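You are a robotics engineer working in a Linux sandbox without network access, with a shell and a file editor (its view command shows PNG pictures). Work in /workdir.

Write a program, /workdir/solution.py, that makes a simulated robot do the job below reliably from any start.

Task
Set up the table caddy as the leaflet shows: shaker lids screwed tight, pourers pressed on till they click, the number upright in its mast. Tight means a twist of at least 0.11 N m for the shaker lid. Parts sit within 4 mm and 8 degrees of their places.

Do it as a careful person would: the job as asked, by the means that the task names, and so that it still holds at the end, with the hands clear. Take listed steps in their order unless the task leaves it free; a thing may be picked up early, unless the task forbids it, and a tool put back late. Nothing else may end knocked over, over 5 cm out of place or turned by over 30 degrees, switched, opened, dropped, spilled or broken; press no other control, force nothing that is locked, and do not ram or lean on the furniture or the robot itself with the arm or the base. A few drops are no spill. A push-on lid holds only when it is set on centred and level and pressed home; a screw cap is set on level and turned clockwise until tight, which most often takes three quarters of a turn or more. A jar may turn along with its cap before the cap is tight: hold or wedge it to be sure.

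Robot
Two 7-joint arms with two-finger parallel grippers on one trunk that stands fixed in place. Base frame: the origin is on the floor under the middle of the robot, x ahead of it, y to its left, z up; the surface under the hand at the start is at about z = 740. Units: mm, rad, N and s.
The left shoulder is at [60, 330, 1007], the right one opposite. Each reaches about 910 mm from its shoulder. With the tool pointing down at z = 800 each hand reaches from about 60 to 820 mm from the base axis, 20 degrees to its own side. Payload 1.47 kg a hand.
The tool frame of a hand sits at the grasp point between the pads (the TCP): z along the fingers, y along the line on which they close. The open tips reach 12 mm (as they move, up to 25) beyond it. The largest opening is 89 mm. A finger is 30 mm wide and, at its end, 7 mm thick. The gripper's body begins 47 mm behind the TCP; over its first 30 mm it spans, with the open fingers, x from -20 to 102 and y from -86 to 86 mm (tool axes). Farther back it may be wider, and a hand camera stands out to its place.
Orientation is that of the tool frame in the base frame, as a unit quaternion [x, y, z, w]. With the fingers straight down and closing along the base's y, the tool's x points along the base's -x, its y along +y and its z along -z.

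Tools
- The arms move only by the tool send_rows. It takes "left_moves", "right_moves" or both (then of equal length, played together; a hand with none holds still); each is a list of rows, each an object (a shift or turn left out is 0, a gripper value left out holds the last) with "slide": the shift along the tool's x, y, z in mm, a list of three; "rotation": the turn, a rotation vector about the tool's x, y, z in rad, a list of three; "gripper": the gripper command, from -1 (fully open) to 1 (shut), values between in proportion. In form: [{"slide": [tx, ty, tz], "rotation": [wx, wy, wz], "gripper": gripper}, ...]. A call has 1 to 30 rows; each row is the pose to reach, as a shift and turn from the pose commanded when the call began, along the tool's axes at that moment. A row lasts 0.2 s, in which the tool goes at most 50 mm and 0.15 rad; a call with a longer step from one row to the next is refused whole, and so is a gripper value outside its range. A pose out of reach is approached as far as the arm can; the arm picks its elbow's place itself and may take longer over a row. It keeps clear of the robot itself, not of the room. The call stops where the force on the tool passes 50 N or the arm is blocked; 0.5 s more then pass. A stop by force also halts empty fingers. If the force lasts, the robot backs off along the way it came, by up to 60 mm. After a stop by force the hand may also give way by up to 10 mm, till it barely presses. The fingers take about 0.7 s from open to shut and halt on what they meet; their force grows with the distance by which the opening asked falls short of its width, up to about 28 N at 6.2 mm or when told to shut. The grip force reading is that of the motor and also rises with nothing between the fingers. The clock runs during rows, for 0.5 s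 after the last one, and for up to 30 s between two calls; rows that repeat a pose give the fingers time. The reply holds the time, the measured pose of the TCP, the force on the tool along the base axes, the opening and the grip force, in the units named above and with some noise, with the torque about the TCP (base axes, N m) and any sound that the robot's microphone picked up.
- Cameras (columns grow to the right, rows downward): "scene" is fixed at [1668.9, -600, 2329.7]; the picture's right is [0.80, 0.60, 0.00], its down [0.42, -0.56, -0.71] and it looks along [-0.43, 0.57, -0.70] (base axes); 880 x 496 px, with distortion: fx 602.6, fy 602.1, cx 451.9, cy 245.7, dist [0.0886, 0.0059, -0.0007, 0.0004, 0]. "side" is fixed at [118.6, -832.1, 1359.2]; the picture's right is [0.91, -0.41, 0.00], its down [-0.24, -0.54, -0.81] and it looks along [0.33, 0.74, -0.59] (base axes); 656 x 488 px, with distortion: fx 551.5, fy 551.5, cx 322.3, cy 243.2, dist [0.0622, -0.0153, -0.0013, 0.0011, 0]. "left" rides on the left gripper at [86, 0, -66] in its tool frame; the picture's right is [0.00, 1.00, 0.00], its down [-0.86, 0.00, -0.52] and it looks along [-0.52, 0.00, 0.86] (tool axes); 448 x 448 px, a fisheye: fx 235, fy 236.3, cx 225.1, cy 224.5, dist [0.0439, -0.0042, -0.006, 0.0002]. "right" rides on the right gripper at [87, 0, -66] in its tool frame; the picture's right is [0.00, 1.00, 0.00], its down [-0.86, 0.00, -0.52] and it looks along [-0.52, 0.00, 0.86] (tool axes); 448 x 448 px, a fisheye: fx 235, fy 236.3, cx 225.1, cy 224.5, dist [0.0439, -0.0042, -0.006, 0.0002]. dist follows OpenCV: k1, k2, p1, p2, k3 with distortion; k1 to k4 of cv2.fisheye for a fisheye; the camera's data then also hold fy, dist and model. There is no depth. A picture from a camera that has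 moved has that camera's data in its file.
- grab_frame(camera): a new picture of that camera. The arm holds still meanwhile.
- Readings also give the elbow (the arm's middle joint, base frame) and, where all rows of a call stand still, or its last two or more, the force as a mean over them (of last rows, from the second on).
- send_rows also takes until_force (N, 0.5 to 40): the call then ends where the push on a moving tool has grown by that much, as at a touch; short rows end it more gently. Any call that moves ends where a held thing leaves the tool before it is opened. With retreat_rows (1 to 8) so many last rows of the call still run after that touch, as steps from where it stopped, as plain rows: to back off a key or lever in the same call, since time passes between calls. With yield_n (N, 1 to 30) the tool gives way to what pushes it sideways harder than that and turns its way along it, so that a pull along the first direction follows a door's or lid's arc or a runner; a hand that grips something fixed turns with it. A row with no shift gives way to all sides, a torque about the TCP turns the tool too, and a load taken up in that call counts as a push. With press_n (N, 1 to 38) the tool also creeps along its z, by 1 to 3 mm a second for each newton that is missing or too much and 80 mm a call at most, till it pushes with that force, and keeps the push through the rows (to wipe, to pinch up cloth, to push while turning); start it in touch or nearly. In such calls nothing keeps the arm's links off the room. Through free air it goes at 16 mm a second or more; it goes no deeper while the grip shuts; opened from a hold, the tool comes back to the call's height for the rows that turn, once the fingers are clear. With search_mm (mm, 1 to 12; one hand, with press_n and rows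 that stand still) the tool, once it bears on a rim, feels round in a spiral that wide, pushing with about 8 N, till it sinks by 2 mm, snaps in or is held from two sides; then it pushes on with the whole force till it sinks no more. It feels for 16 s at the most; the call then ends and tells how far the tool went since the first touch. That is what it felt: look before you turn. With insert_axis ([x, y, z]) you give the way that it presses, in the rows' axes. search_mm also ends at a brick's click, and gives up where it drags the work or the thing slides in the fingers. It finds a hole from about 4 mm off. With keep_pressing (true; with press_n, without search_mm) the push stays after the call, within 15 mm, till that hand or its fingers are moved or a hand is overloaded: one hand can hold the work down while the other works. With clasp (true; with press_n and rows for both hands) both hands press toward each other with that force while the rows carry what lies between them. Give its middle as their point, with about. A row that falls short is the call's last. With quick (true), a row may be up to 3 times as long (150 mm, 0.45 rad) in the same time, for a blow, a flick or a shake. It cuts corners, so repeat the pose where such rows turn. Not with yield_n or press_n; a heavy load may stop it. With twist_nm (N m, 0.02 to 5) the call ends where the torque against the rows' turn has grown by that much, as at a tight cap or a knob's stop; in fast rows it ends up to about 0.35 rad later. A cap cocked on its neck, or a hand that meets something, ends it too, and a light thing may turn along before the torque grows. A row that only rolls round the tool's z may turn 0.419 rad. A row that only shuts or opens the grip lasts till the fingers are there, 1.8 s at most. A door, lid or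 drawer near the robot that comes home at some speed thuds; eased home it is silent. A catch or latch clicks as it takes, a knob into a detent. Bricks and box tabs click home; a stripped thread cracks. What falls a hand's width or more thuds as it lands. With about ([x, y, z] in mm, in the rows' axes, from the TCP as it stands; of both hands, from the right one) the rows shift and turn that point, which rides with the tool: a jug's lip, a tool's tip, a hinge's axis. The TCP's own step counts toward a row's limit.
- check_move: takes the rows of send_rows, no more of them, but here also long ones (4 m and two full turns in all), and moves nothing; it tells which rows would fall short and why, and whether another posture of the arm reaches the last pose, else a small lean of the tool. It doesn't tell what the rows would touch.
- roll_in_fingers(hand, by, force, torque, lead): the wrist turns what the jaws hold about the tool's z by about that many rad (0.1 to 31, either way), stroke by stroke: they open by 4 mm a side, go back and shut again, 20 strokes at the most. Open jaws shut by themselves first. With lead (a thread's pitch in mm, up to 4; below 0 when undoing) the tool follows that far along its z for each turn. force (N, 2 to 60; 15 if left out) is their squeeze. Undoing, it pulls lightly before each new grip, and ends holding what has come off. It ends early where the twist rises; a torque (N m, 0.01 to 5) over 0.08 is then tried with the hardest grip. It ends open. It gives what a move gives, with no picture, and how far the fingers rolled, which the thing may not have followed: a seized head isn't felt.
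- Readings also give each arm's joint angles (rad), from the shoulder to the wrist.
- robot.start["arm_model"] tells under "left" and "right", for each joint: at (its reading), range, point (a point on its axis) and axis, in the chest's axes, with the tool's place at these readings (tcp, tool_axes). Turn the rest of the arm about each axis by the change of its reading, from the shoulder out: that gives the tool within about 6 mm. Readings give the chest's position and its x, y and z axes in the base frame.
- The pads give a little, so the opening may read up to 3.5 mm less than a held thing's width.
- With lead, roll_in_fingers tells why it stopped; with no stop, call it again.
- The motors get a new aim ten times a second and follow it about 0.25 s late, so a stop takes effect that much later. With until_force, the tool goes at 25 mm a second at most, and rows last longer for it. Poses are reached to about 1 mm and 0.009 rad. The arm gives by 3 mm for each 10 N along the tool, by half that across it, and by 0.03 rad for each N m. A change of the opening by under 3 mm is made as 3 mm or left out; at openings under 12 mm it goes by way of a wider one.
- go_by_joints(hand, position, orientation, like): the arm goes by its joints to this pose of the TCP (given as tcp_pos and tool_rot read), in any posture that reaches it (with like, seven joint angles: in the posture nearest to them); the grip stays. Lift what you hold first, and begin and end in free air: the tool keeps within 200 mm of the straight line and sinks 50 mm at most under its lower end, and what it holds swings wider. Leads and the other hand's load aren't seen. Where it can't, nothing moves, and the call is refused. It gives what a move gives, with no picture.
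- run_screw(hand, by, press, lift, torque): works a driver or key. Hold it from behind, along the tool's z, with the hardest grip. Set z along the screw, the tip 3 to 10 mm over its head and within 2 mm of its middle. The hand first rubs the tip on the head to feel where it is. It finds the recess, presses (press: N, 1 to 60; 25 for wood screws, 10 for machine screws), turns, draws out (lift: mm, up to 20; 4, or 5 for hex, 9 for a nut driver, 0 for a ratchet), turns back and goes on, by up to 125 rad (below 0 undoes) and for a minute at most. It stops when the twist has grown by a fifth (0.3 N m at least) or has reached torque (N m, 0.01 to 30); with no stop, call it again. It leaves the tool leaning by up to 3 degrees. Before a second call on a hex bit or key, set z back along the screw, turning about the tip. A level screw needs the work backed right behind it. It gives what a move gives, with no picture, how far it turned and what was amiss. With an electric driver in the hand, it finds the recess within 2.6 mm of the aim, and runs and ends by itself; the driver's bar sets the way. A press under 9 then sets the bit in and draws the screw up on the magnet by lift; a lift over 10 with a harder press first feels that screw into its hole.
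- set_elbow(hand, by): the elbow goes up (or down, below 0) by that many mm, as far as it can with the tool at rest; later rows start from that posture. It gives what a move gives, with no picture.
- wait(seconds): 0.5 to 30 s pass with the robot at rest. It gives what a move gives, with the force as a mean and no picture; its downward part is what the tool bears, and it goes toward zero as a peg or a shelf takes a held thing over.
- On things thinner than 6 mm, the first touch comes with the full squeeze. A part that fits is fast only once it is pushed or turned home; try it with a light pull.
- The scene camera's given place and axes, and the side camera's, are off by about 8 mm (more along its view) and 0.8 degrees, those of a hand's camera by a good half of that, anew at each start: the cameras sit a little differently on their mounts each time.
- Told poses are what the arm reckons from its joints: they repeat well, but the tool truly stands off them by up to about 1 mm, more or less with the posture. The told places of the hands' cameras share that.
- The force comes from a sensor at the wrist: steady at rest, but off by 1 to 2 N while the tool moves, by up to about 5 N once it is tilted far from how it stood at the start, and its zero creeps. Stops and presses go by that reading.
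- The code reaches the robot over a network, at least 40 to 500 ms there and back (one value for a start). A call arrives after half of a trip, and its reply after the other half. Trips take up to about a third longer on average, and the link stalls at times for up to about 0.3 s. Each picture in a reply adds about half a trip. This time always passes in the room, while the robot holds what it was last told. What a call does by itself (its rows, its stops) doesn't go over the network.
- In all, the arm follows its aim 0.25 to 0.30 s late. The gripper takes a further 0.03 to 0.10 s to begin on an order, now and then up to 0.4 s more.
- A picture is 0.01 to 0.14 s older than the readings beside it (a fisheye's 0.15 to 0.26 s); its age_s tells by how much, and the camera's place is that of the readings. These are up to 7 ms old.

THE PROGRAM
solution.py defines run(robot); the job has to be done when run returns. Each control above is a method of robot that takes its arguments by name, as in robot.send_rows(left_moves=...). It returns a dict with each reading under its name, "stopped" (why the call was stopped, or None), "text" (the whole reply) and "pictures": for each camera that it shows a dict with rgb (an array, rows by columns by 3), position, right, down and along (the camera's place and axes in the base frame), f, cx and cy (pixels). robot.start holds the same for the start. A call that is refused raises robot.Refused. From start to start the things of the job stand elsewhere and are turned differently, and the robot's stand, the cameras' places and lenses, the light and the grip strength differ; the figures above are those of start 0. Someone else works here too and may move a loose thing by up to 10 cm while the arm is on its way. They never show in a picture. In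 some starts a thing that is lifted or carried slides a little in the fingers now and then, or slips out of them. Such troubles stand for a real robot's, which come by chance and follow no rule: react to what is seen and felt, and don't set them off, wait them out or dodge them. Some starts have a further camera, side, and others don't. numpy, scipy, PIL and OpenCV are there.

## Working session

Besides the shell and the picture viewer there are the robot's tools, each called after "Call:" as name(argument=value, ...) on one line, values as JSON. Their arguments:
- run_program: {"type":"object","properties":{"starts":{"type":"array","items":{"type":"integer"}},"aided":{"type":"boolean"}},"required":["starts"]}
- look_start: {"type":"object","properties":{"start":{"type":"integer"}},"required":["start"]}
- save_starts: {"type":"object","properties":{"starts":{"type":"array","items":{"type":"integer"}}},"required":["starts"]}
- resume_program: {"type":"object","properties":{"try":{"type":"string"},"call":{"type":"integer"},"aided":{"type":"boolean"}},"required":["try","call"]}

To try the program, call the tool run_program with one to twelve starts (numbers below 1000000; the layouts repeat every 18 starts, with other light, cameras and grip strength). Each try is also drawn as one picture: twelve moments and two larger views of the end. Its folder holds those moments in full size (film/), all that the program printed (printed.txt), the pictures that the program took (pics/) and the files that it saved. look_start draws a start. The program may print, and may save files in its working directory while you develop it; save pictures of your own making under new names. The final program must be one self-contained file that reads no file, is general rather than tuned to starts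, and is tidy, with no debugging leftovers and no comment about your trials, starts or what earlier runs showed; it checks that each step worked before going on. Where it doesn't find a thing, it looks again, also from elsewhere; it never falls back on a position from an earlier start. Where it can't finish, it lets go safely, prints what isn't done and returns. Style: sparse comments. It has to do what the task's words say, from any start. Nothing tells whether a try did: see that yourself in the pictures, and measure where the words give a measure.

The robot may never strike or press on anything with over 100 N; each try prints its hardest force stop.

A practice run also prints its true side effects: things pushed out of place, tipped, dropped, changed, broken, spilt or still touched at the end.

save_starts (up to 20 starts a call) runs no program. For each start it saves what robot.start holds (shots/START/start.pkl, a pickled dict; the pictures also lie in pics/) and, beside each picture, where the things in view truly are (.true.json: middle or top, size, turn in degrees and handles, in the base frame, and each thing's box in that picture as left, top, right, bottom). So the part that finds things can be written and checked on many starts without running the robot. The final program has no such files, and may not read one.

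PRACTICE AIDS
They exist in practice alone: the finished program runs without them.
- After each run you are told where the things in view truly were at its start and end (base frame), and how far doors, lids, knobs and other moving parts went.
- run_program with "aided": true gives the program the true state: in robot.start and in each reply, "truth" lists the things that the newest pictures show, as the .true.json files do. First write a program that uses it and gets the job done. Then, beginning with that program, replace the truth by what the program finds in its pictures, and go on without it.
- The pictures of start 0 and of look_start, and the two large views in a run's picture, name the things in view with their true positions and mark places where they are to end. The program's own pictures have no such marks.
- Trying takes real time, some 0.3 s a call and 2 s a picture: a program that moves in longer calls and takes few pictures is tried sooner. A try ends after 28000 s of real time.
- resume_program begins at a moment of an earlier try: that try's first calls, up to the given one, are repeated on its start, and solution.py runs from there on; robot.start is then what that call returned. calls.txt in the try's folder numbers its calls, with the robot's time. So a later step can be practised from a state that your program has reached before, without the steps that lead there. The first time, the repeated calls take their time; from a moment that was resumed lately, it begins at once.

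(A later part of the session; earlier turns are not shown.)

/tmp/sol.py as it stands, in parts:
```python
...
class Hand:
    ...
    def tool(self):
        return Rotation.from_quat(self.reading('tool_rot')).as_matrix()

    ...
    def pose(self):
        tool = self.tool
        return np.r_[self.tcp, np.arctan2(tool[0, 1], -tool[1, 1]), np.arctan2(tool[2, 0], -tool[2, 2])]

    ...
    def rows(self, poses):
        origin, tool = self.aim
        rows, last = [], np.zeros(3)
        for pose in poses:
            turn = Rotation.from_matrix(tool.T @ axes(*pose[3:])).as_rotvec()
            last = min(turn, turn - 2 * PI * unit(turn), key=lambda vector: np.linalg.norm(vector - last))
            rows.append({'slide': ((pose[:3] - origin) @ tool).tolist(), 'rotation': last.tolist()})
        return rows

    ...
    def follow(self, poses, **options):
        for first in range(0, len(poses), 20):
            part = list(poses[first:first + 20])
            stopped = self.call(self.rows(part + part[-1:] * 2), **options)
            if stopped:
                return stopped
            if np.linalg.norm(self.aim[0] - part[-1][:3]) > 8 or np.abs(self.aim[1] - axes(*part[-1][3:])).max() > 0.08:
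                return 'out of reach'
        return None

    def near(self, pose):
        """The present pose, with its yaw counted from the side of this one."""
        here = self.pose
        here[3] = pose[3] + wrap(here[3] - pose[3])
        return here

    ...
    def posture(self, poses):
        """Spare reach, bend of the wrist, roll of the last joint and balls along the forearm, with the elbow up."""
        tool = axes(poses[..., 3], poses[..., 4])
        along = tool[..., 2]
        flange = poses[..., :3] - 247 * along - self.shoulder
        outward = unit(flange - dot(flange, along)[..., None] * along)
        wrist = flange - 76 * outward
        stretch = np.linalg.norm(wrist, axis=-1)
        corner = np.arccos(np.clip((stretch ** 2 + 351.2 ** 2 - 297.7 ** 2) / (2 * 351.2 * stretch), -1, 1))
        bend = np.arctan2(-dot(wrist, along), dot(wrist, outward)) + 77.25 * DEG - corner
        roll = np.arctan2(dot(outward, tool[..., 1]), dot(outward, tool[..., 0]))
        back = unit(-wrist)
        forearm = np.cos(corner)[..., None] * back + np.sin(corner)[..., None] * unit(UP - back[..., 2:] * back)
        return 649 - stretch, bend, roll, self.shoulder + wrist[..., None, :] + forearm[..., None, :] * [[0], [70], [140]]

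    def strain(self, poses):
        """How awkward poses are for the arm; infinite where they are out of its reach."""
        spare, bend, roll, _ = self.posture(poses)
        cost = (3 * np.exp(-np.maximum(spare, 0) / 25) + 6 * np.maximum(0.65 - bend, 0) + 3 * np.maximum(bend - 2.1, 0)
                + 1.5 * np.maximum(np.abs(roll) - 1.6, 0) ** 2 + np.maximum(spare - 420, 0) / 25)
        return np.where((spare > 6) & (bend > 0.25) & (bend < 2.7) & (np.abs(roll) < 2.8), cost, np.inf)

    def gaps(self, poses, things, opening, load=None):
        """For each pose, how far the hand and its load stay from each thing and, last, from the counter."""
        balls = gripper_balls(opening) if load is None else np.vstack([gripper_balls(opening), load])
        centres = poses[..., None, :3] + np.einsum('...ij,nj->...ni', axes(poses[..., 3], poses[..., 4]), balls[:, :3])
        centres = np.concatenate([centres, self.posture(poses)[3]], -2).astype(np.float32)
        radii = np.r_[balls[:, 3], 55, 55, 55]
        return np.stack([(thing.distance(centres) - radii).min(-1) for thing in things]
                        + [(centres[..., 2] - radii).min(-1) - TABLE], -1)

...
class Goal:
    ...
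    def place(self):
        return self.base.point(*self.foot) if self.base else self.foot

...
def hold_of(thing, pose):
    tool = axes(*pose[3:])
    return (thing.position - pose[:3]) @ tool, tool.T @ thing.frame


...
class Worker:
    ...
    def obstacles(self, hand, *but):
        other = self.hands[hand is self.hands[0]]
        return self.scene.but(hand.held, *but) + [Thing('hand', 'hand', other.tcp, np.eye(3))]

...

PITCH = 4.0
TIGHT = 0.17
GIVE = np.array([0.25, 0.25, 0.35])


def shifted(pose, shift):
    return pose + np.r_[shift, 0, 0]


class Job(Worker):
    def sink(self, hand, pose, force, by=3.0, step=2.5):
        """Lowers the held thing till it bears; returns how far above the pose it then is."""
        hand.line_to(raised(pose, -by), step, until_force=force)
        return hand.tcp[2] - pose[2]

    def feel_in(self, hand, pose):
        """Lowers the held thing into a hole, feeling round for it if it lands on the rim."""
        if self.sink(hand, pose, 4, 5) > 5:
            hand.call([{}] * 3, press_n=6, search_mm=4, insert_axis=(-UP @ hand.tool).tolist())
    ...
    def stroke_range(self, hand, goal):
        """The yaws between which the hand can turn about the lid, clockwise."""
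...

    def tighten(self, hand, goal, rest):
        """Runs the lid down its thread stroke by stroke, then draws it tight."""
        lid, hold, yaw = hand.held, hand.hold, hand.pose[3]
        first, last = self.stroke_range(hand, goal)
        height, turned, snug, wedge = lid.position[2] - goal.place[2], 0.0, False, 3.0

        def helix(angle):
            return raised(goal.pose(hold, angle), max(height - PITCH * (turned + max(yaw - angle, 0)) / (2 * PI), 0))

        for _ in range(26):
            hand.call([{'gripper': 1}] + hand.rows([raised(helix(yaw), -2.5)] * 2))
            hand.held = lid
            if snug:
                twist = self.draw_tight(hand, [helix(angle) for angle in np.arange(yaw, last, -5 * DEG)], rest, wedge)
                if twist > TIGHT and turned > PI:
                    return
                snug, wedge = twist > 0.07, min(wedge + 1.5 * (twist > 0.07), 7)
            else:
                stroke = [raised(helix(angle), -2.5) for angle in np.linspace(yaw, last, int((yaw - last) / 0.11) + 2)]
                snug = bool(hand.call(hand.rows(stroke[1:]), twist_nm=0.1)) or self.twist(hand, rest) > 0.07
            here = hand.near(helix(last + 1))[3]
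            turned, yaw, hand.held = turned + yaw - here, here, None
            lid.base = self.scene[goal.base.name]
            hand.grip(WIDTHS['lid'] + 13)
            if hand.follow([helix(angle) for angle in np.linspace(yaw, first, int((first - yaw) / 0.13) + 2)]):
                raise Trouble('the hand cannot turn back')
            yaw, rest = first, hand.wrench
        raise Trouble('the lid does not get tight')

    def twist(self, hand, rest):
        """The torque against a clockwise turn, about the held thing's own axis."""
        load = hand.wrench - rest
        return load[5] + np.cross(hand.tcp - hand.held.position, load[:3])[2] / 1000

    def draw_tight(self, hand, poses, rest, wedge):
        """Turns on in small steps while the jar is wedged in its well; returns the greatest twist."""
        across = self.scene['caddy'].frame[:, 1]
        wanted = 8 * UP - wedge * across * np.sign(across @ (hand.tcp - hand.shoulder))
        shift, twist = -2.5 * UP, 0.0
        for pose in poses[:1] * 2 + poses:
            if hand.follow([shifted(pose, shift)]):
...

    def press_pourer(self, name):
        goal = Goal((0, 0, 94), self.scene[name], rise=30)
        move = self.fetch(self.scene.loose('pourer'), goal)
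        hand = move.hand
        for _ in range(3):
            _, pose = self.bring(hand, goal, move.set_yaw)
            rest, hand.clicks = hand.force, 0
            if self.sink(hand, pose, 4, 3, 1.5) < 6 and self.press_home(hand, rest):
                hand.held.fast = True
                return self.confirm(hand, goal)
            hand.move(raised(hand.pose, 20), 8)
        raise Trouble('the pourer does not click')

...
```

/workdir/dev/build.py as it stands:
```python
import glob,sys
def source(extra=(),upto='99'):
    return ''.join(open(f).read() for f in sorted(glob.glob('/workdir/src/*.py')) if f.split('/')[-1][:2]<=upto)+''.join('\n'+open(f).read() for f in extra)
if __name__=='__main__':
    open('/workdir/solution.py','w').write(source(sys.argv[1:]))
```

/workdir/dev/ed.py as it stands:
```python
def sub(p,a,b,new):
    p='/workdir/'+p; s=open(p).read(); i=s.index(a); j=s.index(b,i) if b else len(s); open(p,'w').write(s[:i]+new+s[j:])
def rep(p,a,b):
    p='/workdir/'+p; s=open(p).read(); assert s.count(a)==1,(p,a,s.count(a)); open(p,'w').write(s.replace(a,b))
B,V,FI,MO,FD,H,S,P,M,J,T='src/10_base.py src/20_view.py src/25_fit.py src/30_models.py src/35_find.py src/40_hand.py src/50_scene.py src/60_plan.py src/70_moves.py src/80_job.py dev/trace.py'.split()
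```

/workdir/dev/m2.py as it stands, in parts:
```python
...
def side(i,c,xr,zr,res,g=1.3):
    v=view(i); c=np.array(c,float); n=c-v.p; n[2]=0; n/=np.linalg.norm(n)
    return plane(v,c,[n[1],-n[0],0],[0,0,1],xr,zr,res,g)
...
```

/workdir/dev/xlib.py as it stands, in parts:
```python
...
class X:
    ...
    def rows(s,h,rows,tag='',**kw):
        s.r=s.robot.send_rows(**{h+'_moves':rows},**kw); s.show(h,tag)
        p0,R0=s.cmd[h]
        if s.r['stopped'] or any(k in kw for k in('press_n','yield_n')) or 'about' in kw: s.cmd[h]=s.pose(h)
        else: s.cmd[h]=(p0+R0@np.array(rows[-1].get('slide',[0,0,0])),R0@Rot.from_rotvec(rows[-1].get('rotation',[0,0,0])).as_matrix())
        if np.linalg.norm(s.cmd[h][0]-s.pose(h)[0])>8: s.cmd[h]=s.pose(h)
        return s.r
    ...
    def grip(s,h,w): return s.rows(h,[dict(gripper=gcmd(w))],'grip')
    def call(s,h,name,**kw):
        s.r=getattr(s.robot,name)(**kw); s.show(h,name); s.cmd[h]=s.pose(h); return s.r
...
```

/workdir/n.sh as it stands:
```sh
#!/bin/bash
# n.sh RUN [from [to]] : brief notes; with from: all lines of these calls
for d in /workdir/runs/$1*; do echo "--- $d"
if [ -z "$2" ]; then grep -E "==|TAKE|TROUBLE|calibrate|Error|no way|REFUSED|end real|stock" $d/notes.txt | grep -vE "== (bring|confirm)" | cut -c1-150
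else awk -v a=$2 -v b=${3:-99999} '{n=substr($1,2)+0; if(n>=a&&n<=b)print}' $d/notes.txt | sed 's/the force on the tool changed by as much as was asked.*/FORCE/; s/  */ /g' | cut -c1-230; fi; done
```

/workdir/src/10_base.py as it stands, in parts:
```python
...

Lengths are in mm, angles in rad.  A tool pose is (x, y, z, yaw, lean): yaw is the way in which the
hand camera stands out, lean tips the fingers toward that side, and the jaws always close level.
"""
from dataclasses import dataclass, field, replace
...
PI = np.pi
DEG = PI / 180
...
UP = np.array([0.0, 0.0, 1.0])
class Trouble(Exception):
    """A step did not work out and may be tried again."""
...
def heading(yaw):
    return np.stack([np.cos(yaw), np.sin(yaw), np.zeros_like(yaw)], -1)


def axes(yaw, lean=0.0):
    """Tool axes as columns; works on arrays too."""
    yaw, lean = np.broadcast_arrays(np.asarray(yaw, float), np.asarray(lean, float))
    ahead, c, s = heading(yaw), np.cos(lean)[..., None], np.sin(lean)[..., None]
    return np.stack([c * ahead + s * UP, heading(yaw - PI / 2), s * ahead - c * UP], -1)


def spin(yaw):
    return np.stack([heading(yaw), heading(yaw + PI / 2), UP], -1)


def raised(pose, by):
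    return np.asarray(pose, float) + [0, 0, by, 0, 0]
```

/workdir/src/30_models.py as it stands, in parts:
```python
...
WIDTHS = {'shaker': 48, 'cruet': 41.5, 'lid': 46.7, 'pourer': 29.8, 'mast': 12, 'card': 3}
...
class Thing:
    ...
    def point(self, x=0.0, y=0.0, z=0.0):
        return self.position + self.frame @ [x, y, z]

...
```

```bash
cd /workdir/dev && cat > /tmp/e.py <<'EOF'
from ed import *
rep(B,'''Lengths are in mm, angles in rad.  A tool pose is (x, y, z, yaw, lean): yaw is the way in which the
hand camera stands out, lean tips the fingers toward that side, and the jaws always close level.''','''Lengths are in mm, angles in rad.  A tool pose is (x, y, z, yaw, lean): yaw is the way in which the
hand camera stands out and lean tips the fingers toward that side.  The jaws close level, unless a
sixth value banks the tool.''')
sub(B,'def axes','def spin','''def axes(yaw, lean=0.0, bank=0.0):
    """Tool axes as columns; works on arrays too."""
    yaw, lean, bank = (np.asarray(angle, float)[..., None] for angle in np.broadcast_arrays(yaw, lean, bank))
    ahead, right = heading(yaw[..., 0]), heading(yaw[..., 0] - PI / 2)
    right, up = np.cos(bank) * right - np.sin(bank) * UP, np.cos(bank) * UP + np.sin(bank) * right
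    return np.stack([np.cos(lean) * ahead + np.sin(lean) * up, right, np.sin(lean) * ahead - np.cos(lean) * up], -1)


def tool_of(poses):
    return axes(*np.moveaxis(poses[..., 3:], -1, 0))


def angles_of(tool):
    return np.array([np.arctan2(tool[0, 1], -tool[1, 1]), np.arctan2(tool[2, 0], -tool[2, 2]), -np.arcsin(tool[2, 1])])


''')
sub(B,'def raised',None,'''def shifted(pose, shift):
    return np.concatenate([pose[..., :3] + shift, pose[..., 3:]], -1)


def raised(pose, by):
    return shifted(pose, by * UP)


def canted(pose, pivot, way, angle):
    """The pose tipped about a pivot toward a level direction."""
    turn = Rotation.from_rotvec(np.cross(UP, way) * angle).as_matrix()
    return np.r_[pivot + turn @ (pose[:3] - pivot), angles_of(turn @ tool_of(pose))]
''')
rep(H,'''        tool = self.tool
        return np.r_[self.tcp, np.arctan2(tool[0, 1], -tool[1, 1]), np.arctan2(tool[2, 0], -tool[2, 2])]''','''        return np.r_[self.tcp, angles_of(self.tool)[:2]]''')
rep(H,"tool.T @ axes(*pose[3:])","tool.T @ tool_of(pose)")
rep(H,"axes(*part[-1][3:])","tool_of(part[-1])")
rep(H,"tool = axes(poses[..., 3], poses[..., 4])","tool = tool_of(poses)")
rep(H,"axes(poses[..., 3], poses[..., 4]), balls","tool_of(poses), balls")
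rep(P,"tool = axes(*pose[3:])","tool = tool_of(pose)")
rep(J,"@ axes(*pose[3:])","@ tool_of(pose)")
sub(J,'PITCH = 4.0','class Job','''PITCH = 4.0
TIGHT = 0.18
CANT = 11 * DEG
GIVE = np.array([0.25, 0.25, 0.35])


''')
sub(J,'    def tighten','    def press_pourer','''    def tighten(self, hand, goal, rest):
        """Runs the lid down its thread stroke by stroke, then draws it tight."""
        lid, hold, yaw = hand.held, hand.hold, hand.pose[3]
        first, last = self.stroke_range(hand, goal)
        height, turned, snug = lid.position[2] - goal.place[2], 0.0, False

        def helix(angle):
            return raised(goal.pose(hold, angle), max(height - PITCH * (turned + max(yaw - angle, 0)) / (2 * PI), 0))

        for _ in range(18):
            hand.call([{'gripper': 1}] + hand.rows([raised(helix(yaw), -1.0 if snug else -2.5)] * 2))
            hand.held = lid
            if snug:
                twist = self.draw_tight(hand, goal, [helix(angle) for angle in np.arange(yaw, last, -3 * DEG)[:12]], rest)
                if twist > TIGHT and turned > PI:
                    return
                snug = twist > 0.07
            else:
                stroke = [raised(helix(angle), -2.5) for angle in np.linspace(yaw, last, int((yaw - last) / 0.11) + 2)]
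                snug = bool(hand.call(hand.rows(stroke[1:]), twist_nm=0.1)) or self.twist(hand, rest) > 0.07
            here = hand.near(helix(last + 1))[3]
            turned, yaw, hand.held = turned + yaw - here, here, None
            lid.base, snug = self.scene[goal.base.name], snug or turned > 3.3 * PI
            hand.grip(WIDTHS['lid'] + 13)
            if hand.follow([helix(angle) for angle in np.linspace(yaw, first, int((first - yaw) / 0.13) + 2)]):
                raise Trouble('the hand cannot turn back')
            yaw, rest = first, hand.wrench
        raise Trouble('the lid does not get tight')

    def twist(self, hand, rest):
        """The torque against a clockwise turn, about the held thing's own axis."""
        load = hand.wrench - rest
        return (load[3:] + np.cross(hand.tcp - hand.held.position, load[:3]) / 1000) @ hand.held.frame[:, 2]

    def draw_tight(self, hand, goal, poses, rest):
        """Cants the jar till it jams in its well, turns the lid on in small steps and returns the greatest twist."""
        pivot, across = goal.base.point(z=12), self.scene['caddy'].frame[:, 1]
        others = self.obstacles(hand, self.scene[goal.base.name])

        def cost(way):
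            ends = np.array([canted(pose, pivot, way, CANT) for pose in (poses[0], poses[-1])])
            return np.minimum(hand.strain(ends), 50).sum() + 8 * np.exp(-hand.gaps(ends, others, WIDTHS['lid']) / 6).sum()

        way = min(across, -across, key=cost)
        shift, twist = np.zeros(3), 0.0
        for share, pose in [(share, poses[0]) for share in (0.35, 0.65, 0.85, 1)] + [(1, pose) for pose in poses]:
            if hand.follow([shifted(canted(pose, pivot, way, share * CANT), shift)]):
                break
            twist = max(twist, self.twist(hand, rest) if pose is not poses[0] else 0)
            if twist > TIGHT:
                break
            excess = hand.force - rest[:3] - 3.5 * UP + 4.5 * way
            shift = np.clip(shift + np.clip(GIVE * excess, -1.5, 1.5), [-8, -8, -3], [8, 8, 4])
        pose = pose + [0, 0, 0, 2 * DEG, 0]
        hand.follow([shifted(canted(pose, pivot, way, part * share * CANT), part * shift) for part in np.linspace(1, 0, 6)])
        return twist

''')
EOF
PYTHONPATH=. python3 /tmp/e.py && cat > /tmp/t.py <<'EOF'
from h import *
p=np.array([1,2,3,.7,.3]); c=canted(p,np.zeros(3),heading(2.),.2); print(c, np.abs(tool_of(c)-Rotation.from_rotvec(np.cross(UP,heading(2.))*.2).as_matrix()@tool_of(p)).max(), tool_of(np.zeros((4,3,5))).shape, axes(0.,.2))
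EOF
PYTHONPATH=. python3 /tmp/t.py && cd .. && grep -n "raised(" src/*.py | grep -v "pose" ; python3 dev/build.py dev/trace.py
```

```text
Traceback (most recent call last):
  File "/tmp/t.py", line 1, in <module>
    from h import *
  File "/workdir/dev/h.py", line 4, in <module>
    from data import *
  File "/workdir/dev/data.py", line 2, in <module>
    from plot_layouts import things
  File "/workdir/dev/plot_layouts.py", line 1, in <module>
    import json,glob,pickle,numpy as np,cv2
ModuleNotFoundError: No module named 'cv2'
python3.13: can't open file '/workdir/dev/dev/build.py': [Errno 2] No such file or directory
```

```bash
cd /workdir/dev && PYTHONPATH=.:$PYTHONPATH python3 /tmp/t.py; cd /workdir; grep -n "raised(" src/*.py | grep -v "pose" ; python3 dev/build.py dev/trace.py
```

```text
[ 0.76  2.52  2.66  0.71  0.25 -0.19] 1.1102230246251565e-16 (4, 3, 3, 3) [[ 0.98  0.    0.2 ]
 [ 0.   -1.    0.  ]
 [ 0.2   0.   -0.98]]
src/70_moves.py:56:        hover, hold = raised(pick, HOVER[thing.kind]), hold_of(thing, pick)
src/80_job.py:82:            hand.call([{'gripper': 1}] + hand.rows([raised(helix(yaw), -1.0 if snug else -2.5)] * 2))
src/80_job.py:90:                stroke = [raised(helix(angle), -2.5) for angle in np.linspace(yaw, last, int((yaw - last) / 0.11) + 2)]
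```

Call:
run_program(starts=[0,1,3], aided=true)

```text
start 0: the program ran to its end; ended at 1023 s after 517 calls; force stops 0; side effects: none; picture: runs/028_start0/film.png
truly, at the start (base frame, mm): table caddy middle [349.0, -108.0, 756.0], turned 173.0 degrees; cheese shaker middle [357.0, 268.0, 777.0], turned 34.0 degrees; chili shaker middle [524.0, 119.0, 777.0], turned 66.0 degrees; herb shaker middle [332.0, 129.0, 777.0], turned -65.0 degrees; oil cruet middle [370.0, 25.0, 793.0], turned 67.0 degrees; vinegar cruet middle [510.0, -9.0, 793.0], turned -47.0 degrees; number mast middle [503.0, -245.0, 815.0], turned -96.0 degrees; table number card middle [494.0, -330.0, 776.0], turned -96.0 degrees; shaker lid middle [322.0, -335.0, 749.0], turned -35.0 degrees; shaker lid middle [577.0, -235.0, 749.0], turned 84.0 degrees; shaker lid middle [410.0, -291.0, 749.0], turned -101.0 degrees; pourer middle [300.0, -265.0, 755.0], turned 7.0 degrees; pourer middle [383.0, -478.0, 755.0], turned 168.0 degrees; caddy leaflet middle [692.0, 30.0, 873.0], turned -88.0 degrees; number holder middle [499.0, -290.0, 751.0], turned -96.0 degrees
truly, at the end (base frame, mm): table caddy middle [349.0, -109.0, 756.0], turned 173.0 degrees; cheese shaker middle [420.0, -82.0, 785.0], turned 21.0 degrees; chili shaker middle [353.0, -75.0, 785.0], turned 45.0 degrees; herb shaker middle [285.0, -65.0, 785.0], turned -109.0 degrees; oil cruet middle [251.0, -485.0, 760.0], turned -60.0 degrees; vinegar cruet middle [510.0, -9.0, 793.0], turned -47.0 degrees; number mast middle [503.0, -245.0, 815.0], turned -96.0 degrees; table number card middle [494.0, -330.0, 776.0], turned -96.0 degrees; shaker lid middle [353.0, -75.0, 819.0], turned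 -166.0 degrees; shaker lid middle [420.0, -82.0, 819.0], turned -86.0 degrees; shaker lid middle [285.0, -65.0, 819.0], turned 107.0 degrees; pourer middle [300.0, -265.0, 755.0], turned 7.0 degrees; pourer middle [383.0, -478.0, 755.0], turned 168.0 degrees; portion collar middle [340.0, 480.0, 746.0], turned -90.0 degrees; portion collar middle [340.0, 545.0, 746.0], turned -90.0 degrees; pump knob middle [440.0, 435.0, 751.0], turned -90.0 degrees
Trying again: the oil is not where it was
Trying again: not found: oil
Trying again: not found: oil
Trying again: not found: oil
Not done: oil cruet in its well
Not done: vinegar cruet in its well
Not done: pourer clicked onto the oil
Not done: pourer clicked onto the vinegar
Not done: mast in its socket
Not done: number card in the mast

start 1: the program ran to its end; ended at 1057 s after 660 calls; force stops 0; side effects: none; picture: runs/028_start1/film.png
truly, at the start (base frame, mm): table caddy middle [629.0, -37.0, 756.0], turned -91.0 degrees; cheese shaker middle [749.0, -54.0, 777.0], turned 104.0 degrees; chili shaker middle [596.0, 263.0, 777.0], turned 101.0 degrees; herb shaker middle [720.0, 145.0, 777.0], turned 130.0 degrees; oil cruet middle [488.0, -92.0, 793.0], turned 13.0 degrees; vinegar cruet middle [559.0, 170.0, 793.0], turned -119.0 degrees; number mast middle [722.0, -267.0, 815.0], turned -110.0 degrees; table number card middle [693.0, -346.0, 776.0], turned -110.0 degrees; shaker lid middle [441.0, 86.0, 749.0], turned -144.0 degrees; shaker lid middle [574.0, -315.0, 749.0], turned 63.0 degrees; shaker lid middle [483.0, -210.0, 749.0], turned -44.0 degrees; pourer middle [466.0, -442.0, 755.0], turned -171.0 degrees; pourer middle [572.0, -199.0, 755.0], turned -145.0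 degrees; number holder middle [707.0, -309.0, 751.0], turned -110.0 degrees
truly, at the end (base frame, mm): table caddy middle [629.0, -36.0, 756.0], turned -90.0 degrees; cheese shaker middle [593.0, 32.0, 785.0], turned -36.0 degrees; chili shaker middle [593.0, -36.0, 785.0], turned -12.0 degrees; herb shaker middle [594.0, -104.0, 785.0], turned 78.0 degrees; oil cruet middle [667.0, 33.0, 801.0], turned 16.0 degrees; vinegar cruet middle [665.0, -104.0, 801.0], turned -149.0 degrees; number mast middle [722.0, -267.0, 815.0], turned -110.0 degrees; table number card middle [693.0, -346.0, 776.0], turned -110.0 degrees; shaker lid middle [593.0, 32.0, 819.0], turned -75.0 degrees; shaker lid middle [593.0, -36.0, 819.0], turned 150.0 degrees; shaker lid middle [594.0, -104.0, 819.0], turned 173.0 degrees; pourer middle [643.0, 191.0, 761.0], turned 178.0 degrees; pourer middle [572.0, -199.0, 755.0], turned -145.0 degrees; portion collar middle [540.0, 480.0, 746.0], turned -90.0 degrees; portion collar middle [540.0, 545.0, 746.0], turned -90.0 degrees; guide bush middle [550.0, 620.0, 747.0], turned -90.0 degrees
Trying again: the lid is not where it was
Trying again: the pourer does not click
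Trying again: the pourer is not where it was
Trying again: the pourer is not where it was
Not done: pourer clicked onto the oil
Not done: pourer clicked onto the vinegar
Not done: mast in its socket
Not done: number card in the mast

start 3: the program ran to its end; ended at 1167 s after 627 calls; force stops 0; side effects: none; picture: runs/028_start3/film.png
truly, at the start (base frame, mm): table caddy middle [498.0, -48.0, 756.0], turned 88.0 degrees; cheese shaker middle [489.0, 168.0, 777.0], turned 15.0 degrees; chili shaker middle [412.0, 196.0, 777.0], turned -75.0 degrees; herb shaker middle [283.0, 123.0, 777.0], turned 125.0 degrees; oil cruet middle [359.0, 62.0, 793.0], turned 22.0 degrees; vinegar cruet middle [310.0, 210.0, 793.0], turned 14.0 degrees; number mast middle [505.0, -220.0, 815.0], turned -90.0 degrees; table number card middle [505.0, -305.0, 776.0], turned -90.0 degrees; shaker lid middle [330.0, -439.0, 749.0], turned -76.0 degrees; shaker lid middle [376.0, -269.0, 749.0], turned 50.0 degrees; shaker lid middle [328.0, -33.0, 749.0], turned 146.0 degrees; pourer middle [269.0, -279.0, 755.0], turned -43.0 degrees; pourer middle [627.0, -269.0, 755.0], turned 25.0 degrees; number holder middle [505.0, -265.0, 751.0], turned -90.0 degrees; caddy leaflet middle [688.0, 18.0, 873.0], turned -91.0 degrees
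truly, at the end (base frame, mm): table caddy middle [497.0, -47.0, 756.0], turned 89.0 degrees; cheese shaker middle [530.0, -116.0, 785.0], turned -101.0 degrees; chili shaker middle [531.0, -47.0, 785.0], turned -102.0 degrees; herb shaker middle [533.0, 21.0, 785.0], turned 22.0 degrees; oil cruet middle [459.0, -114.0, 801.0], turned 22.0 degrees; vinegar cruet middle [461.0, 22.0, 801.0], turned 14.0 degrees; number mast middle [505.0, -220.0, 815.0], turned -90.0 degrees; table number card middle [505.0, -305.0, 776.0], turned -90.0 degrees; shaker lid middle [533.0, 21.0, 819.0], turned 129.0 degrees; shaker lid middle [530.0, -116.0, 819.0], turned 82.0 degrees; shaker lid middle [531.0, -47.0, 819.0], turned -42.0 degrees; pourer middle [459.0, -114.0, 863.0], turned 130.0 degrees; pourer middle [335.0, 11.0, 761.0], turned 136.0 degrees; portion collar middle [340.0, 480.0, 746.0], turned -90.0 degrees; portion collar middle [340.0, 545.0, 746.0], turned -90.0 degrees; pump knob middle [440.0, 435.0, 751.0], turned -90.0 degrees
Trying again: the pourer does not click
Trying again: the pourer is not where it was
Trying again: the pourer is not where it was
Trying again: the pourer is not where it was
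Not done: pourer clicked onto the vinegar
Not done: mast in its socket
Not done: number card in the mast
```

```bash
cd /workdir && ./n.sh 028 | grep -vE "calibrate|TAKE|seat_jar" | cut -c1-100
```

```text
--- /workdir/runs/028_start0
[0 0s] == recover
[56 88s] stock [] [('caddy', [349.0, -108.0, 740.0]), ('leaflet', [599.0, 26.0, 740.0]), ('holder', 
[131 247s] == screw_lid cheese
[151 286s] == tighten right  
[180 363s] == draw_tight right   
[195 385s] == screw_lid chili
[213 417s] == tighten right  
[246 503s] == draw_tight right   
[261 526s] == screw_lid herbs
[283 569s] == tighten left  
[316 655s] == draw_tight left   
[349 712s] TROUBLE Lost the oil is not where it was
[349 712s] == recover
[405 800s] stock ['oil'] [('caddy', [350.0, -109.0, 740.0]), ('leaflet', [599.0, 27.0, 740.0]), ('ho
[405 800s] TROUBLE Trouble not found: oil
[405 800s] == recover
[460 902s] stock ['oil'] [('caddy', [350.0, -109.0, 740.0]), ('leaflet', [599.0, 50.0, 740.0]), ('ho
[460 902s] TROUBLE Trouble not found: oil
[460 902s] == recover
[515 1002s] stock ['oil'] [('caddy', [349.0, -109.0, 740.0]), ('leaflet', [599.0, 26.0, 740.0]), ('h
[515 1002s] TROUBLE Trouble not found: oil
[517 1023s] end real 1332
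--- /workdir/runs/028_start1
[0 0s] == recover
[56 71s] stock [] [('caddy', [630.0, -37.0, 740.0]), ('leaflet', [806.0, 18.0, 740.0]), ('holder', [
[127 198s] == screw_lid cheese
[150 233s] == tighten right  
[179 305s] == draw_tight right   
[199 331s] == draw_tight right   
[214 348s] == screw_lid chili
[233 375s] == tighten right  
[270 461s] == draw_tight right   
[289 483s] == screw_lid herbs
[299 498s] TROUBLE Lost the lid is not where it was
[299 498s] == recover
[356 567s] stock [] [('caddy', [629.0, -36.0, 740.0]), ('leaflet', [806.0, 18.0, 740.0]), ('holder',
[356 567s] == screw_lid herbs
[374 611s] == tighten right  
[403 680s] == draw_tight right   
[423 706s] == draw_tight right   
[489 809s] == press_pourer oil
[489 809s] == stopovers pourer 
[501 825s] == put_down right  
[531 867s] == press_home right 
[563 910s] == press_home right 
[579 930s] TROUBLE Trouble the pourer does not click
[579 930s] == recover
[579 930s] == put_down right  
[590 944s] TROUBLE Lost the pourer is not where it was
[590 944s] == recover
[647 1017s] stock [] [('caddy', [630.0, -36.0, 740.0]), ('leaflet', [805.0, 18.0, 740.0]), ('holder'
[647 1017s] == press_pourer oil
[656 1047s] TROUBLE Lost the pourer is not where it was
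[660 1057s] end real 1456
--- /workdir/runs/028_start3
[0 0s] == recover
[56 85s] stock [] [('caddy', [497.0, -48.0, 740.0]), ('leaflet', [592.0, 19.0, 740.0]), ('holder', [
[123 220s] == screw_lid cheese
[127 229s]   no way lid left cost 1.7 yaw -110 lean 16 set -60
[146 262s] == tighten left  
[175 343s] == draw_tight left   
[190 364s] == screw_lid chili
[208 393s] == tighten left  
[241 474s] == draw_tight left   
[257 497s] == screw_lid herbs
[279 538s] == tighten right  
[320 636s] == draw_tight right   
[380 731s] == press_pourer oil
[415 793s] == press_home right 
[424 805s] == press_pourer vinegar
[424 805s] == stopovers pourer 
[437 832s] == put_down right  
[485 916s] TROUBLE Trouble the pourer does not click
[485 916s] == recover
[485 916s] == put_down right  
[496 932s] TROUBLE Lost the pourer is not where it was
[496 932s] == recover
[554 1020s] stock [] [('caddy', [495.0, -47.0, 740.0]), ('leaflet', [592.0, 19.0, 740.0]), ('holder'
[554 1020s] == press_pourer vinegar
[554 1020s] == stopovers pourer 
[563 1053s] TROUBLE Lost the pourer is not where it was
[563 1053s] == recover
[618 1134s] stock [] [('caddy', [495.0, -47.0, 740.0]), ('leaflet', [592.0, 19.0, 740.0]), ('holder'
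[618 1134s] == press_pourer vinegar
[624 1159s] TROUBLE Lost the pourer is not where it was
[627 1166s] end real 1517
```

```bash
cd /workdir && ./n.sh 028_start0 331 349 | cut -c1-200; ./n.sh 028_start1 290 299 | cut -c1-200
```

```text
--- /workdir/runs/028_start0
[331 679s] > l 8 [283.2 -64.2 836.3] 5.2 8.3 F [0.3, -1.4, 2.5] Tz 0.0 w 46.0 j67 [0.658, 1.398] 
[331 679s] == confirm left 
[332 681s] > l 3 [283. -63.5 836.6] 5.3 8.2 F [1.3, -2.7, 0.8] Tz 0.03 w 46.0 j67 [0.656, 1.398] 
[333 682s] > l 1 {'g': -0.37} [282.8 -63. 836.3] 5.3 8.2 F [-0.3, -0.7, 0.7] Tz 0.02 w 60.5 j67 [0.656, 1.398] 
[334 684s] > l 6 [282.2 -62.1 881.2] 5.3 8.3 F [-0.2, -0.6, 0.4] Tz 0.01 w 60.5 j67 [0.777, 1.337] 
[335 684s] look 36
[335 684s] fit 63 caddy v 36 (6, 6, 0, 0, 0, 4) score 0.78 seen 0.61 d [-0.3 -0.1 0. ] err [-0.2 0.2 0. ] tilt 0.0/0
[335 684s] fit 64 lid v 36 (4, 4, 0, 0, 0, 4) score 0.89 seen 1.00 d [-1.1 0.2 0. ] err [-1. 0. -0.] tilt 0.0/0
[335 684s] == seat_jar oil
[337 687s] > l 3 [281.9 -61.4 901.8] 5.3 8.1 F [-0.4, -0.5, 0.8] Tz 0.02 w 60.5 j67 [0.836, 1.312] 
[338 692s] > l 22 [ 307.1 450.7 1050.7] 50.1 0.2 F [-0.4, -0.7, 0.4] Tz 0.01 w 60.5 j67 [1.538, 0.845] 
[339 692s] TAKE oil right cost 0.2 yaw 90 lean 0 set 90
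[340 694s] > r 1 {'g': -0.35} [ 311.2 -450.6 1048.8] -49.7 -0.0 F [-0.1, 0.3, -0.4] Tz -0.02 w 60.7 j67 [1.721, 1.145] 
[342 699s] > r 21 [369.2 25.6 907.5] 90.3 0.1 F [-0.2, 0.1, 0.0] Tz -0.02 w 60.7 j67 [1.091, -0.262] 
[343 702s] > r 7 {'until_force': 12} [369.2 25.1 884.1] 90.3 0.1 F [-0.2, 0.1, 0.0] Tz -0.01 w 60.7 j67 [1.037, -0.243] 
[344 702s] look 37
[344 702s] fit 65 oil v 37 (12, 12, 0, 0, 0, 0) score 0.49 seen 1.00 d [ 0.6 -0.7 0. ] err [ 1. -0.9 0.5] tilt 0.0/0
[345 704s] > r 3 [369.6 24. 871.6] 90.3 0.1 F [-0.1, 0.0, -0.1] Tz -0.01 w 60.7 j67 [1.009, -0.232] 
[346 707s] > r 14 {'until_force': 8} [369.6 24.1 813.4] 90.4 -0.0 F [-0.4, 0.3, 0.0] Tz -0.01 w 60.7 j67 [0.892, -0.168] 
[347 707s] look 38
[347 707s] fit 66 oil v 38 (5, 5, 0, 0, 0, 0) score 0.51 seen 0.96 d [ 0.2 -0.4 0. ] err [ 1.2 -1.3 0.5] tilt 0.0/0
[348 710s] > r 1 {'g': 1} [369.9 24.2 813.7] 90.3 0.2 F [0.0, 0.1, 0.0] Tz -0.01 w 39.6 j67 [0.892, -0.169] 
[349 712s] > r 5 [369.7 23.8 841.8] 90.4 0.1 F [0.2, 0.1, -2.1] Tz -0.03 w 36.3 j67 [0.949, -0.197] 
[349 712s] TROUBLE Lost the oil is not where it was
[349 712s] == recover
--- /workdir/runs/028_start1
[290 483s] TAKE lid right cost 1.4 yaw -30 lean -8 set 120
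[291 485s] > r 1 {'g': -0.44} [591.6 -37.4 880.4] 94.6 -0.4 F [-0.2, 0.6, 0.6] Tz -0.02 w 64.4 j67 [1.063, -1.068] 
[293 486s] > r 3 [590.8 -37.5 892.3] 94.6 -0.4 F [-0.1, 0.5, 0.5] Tz -0.03 w 64.4 j67 [1.091, -1.07] 
[294 491s] > r 19 [ 484.2 -210.7 868.2] -30.1 -8.0 F [-0.1, 0.7, 0.8] Tz -0.01 w 64.4 j67 [0.951, 0.682] 
[295 494s] > r 14 {'until_force': 12} [ 484. -210.6 811.7] -30.0 -7.9 F [-0.5, 0.5, 0.8] Tz -0.01 w 64.4 j67 [0.789, 0.648] 
[296 494s] look 33
[296 494s] fit 54 lid v 33 (12, 12, 0, 0, 0, 6) score 0.84 seen 1.00 d [-0.2 0.1 0. ] err [ 0.5 -0. 0. ] tilt 0.0/0
[297 495s] > r 3 [ 483.8 -210.7 799.8] -30.0 -7.9 F [-0.2, 0.4, 0.9] Tz -0.01 w 64.4 j67 [0.757, 0.641] 
[298 498s] > r 9 {'until_force': 8} [ 484.2 -210.9 767.1] -30.0 -7.9 F [-0.3, 0.3, 0.6] Tz -0.02 w 64.4 j67 [0.672, 0.618] 
[299 498s] look 34
[299 498s] fit 55 lid v 34 (5, 5, 0, 0, 0, 6) score -0.06 seen 0.95 d [-0.4 4.3 0. ] err [-24.9 99.3 0. ] tilt 0.0/0
[299 498s] TROUBLE Lost the lid is not where it was
[299 498s] == recover
```

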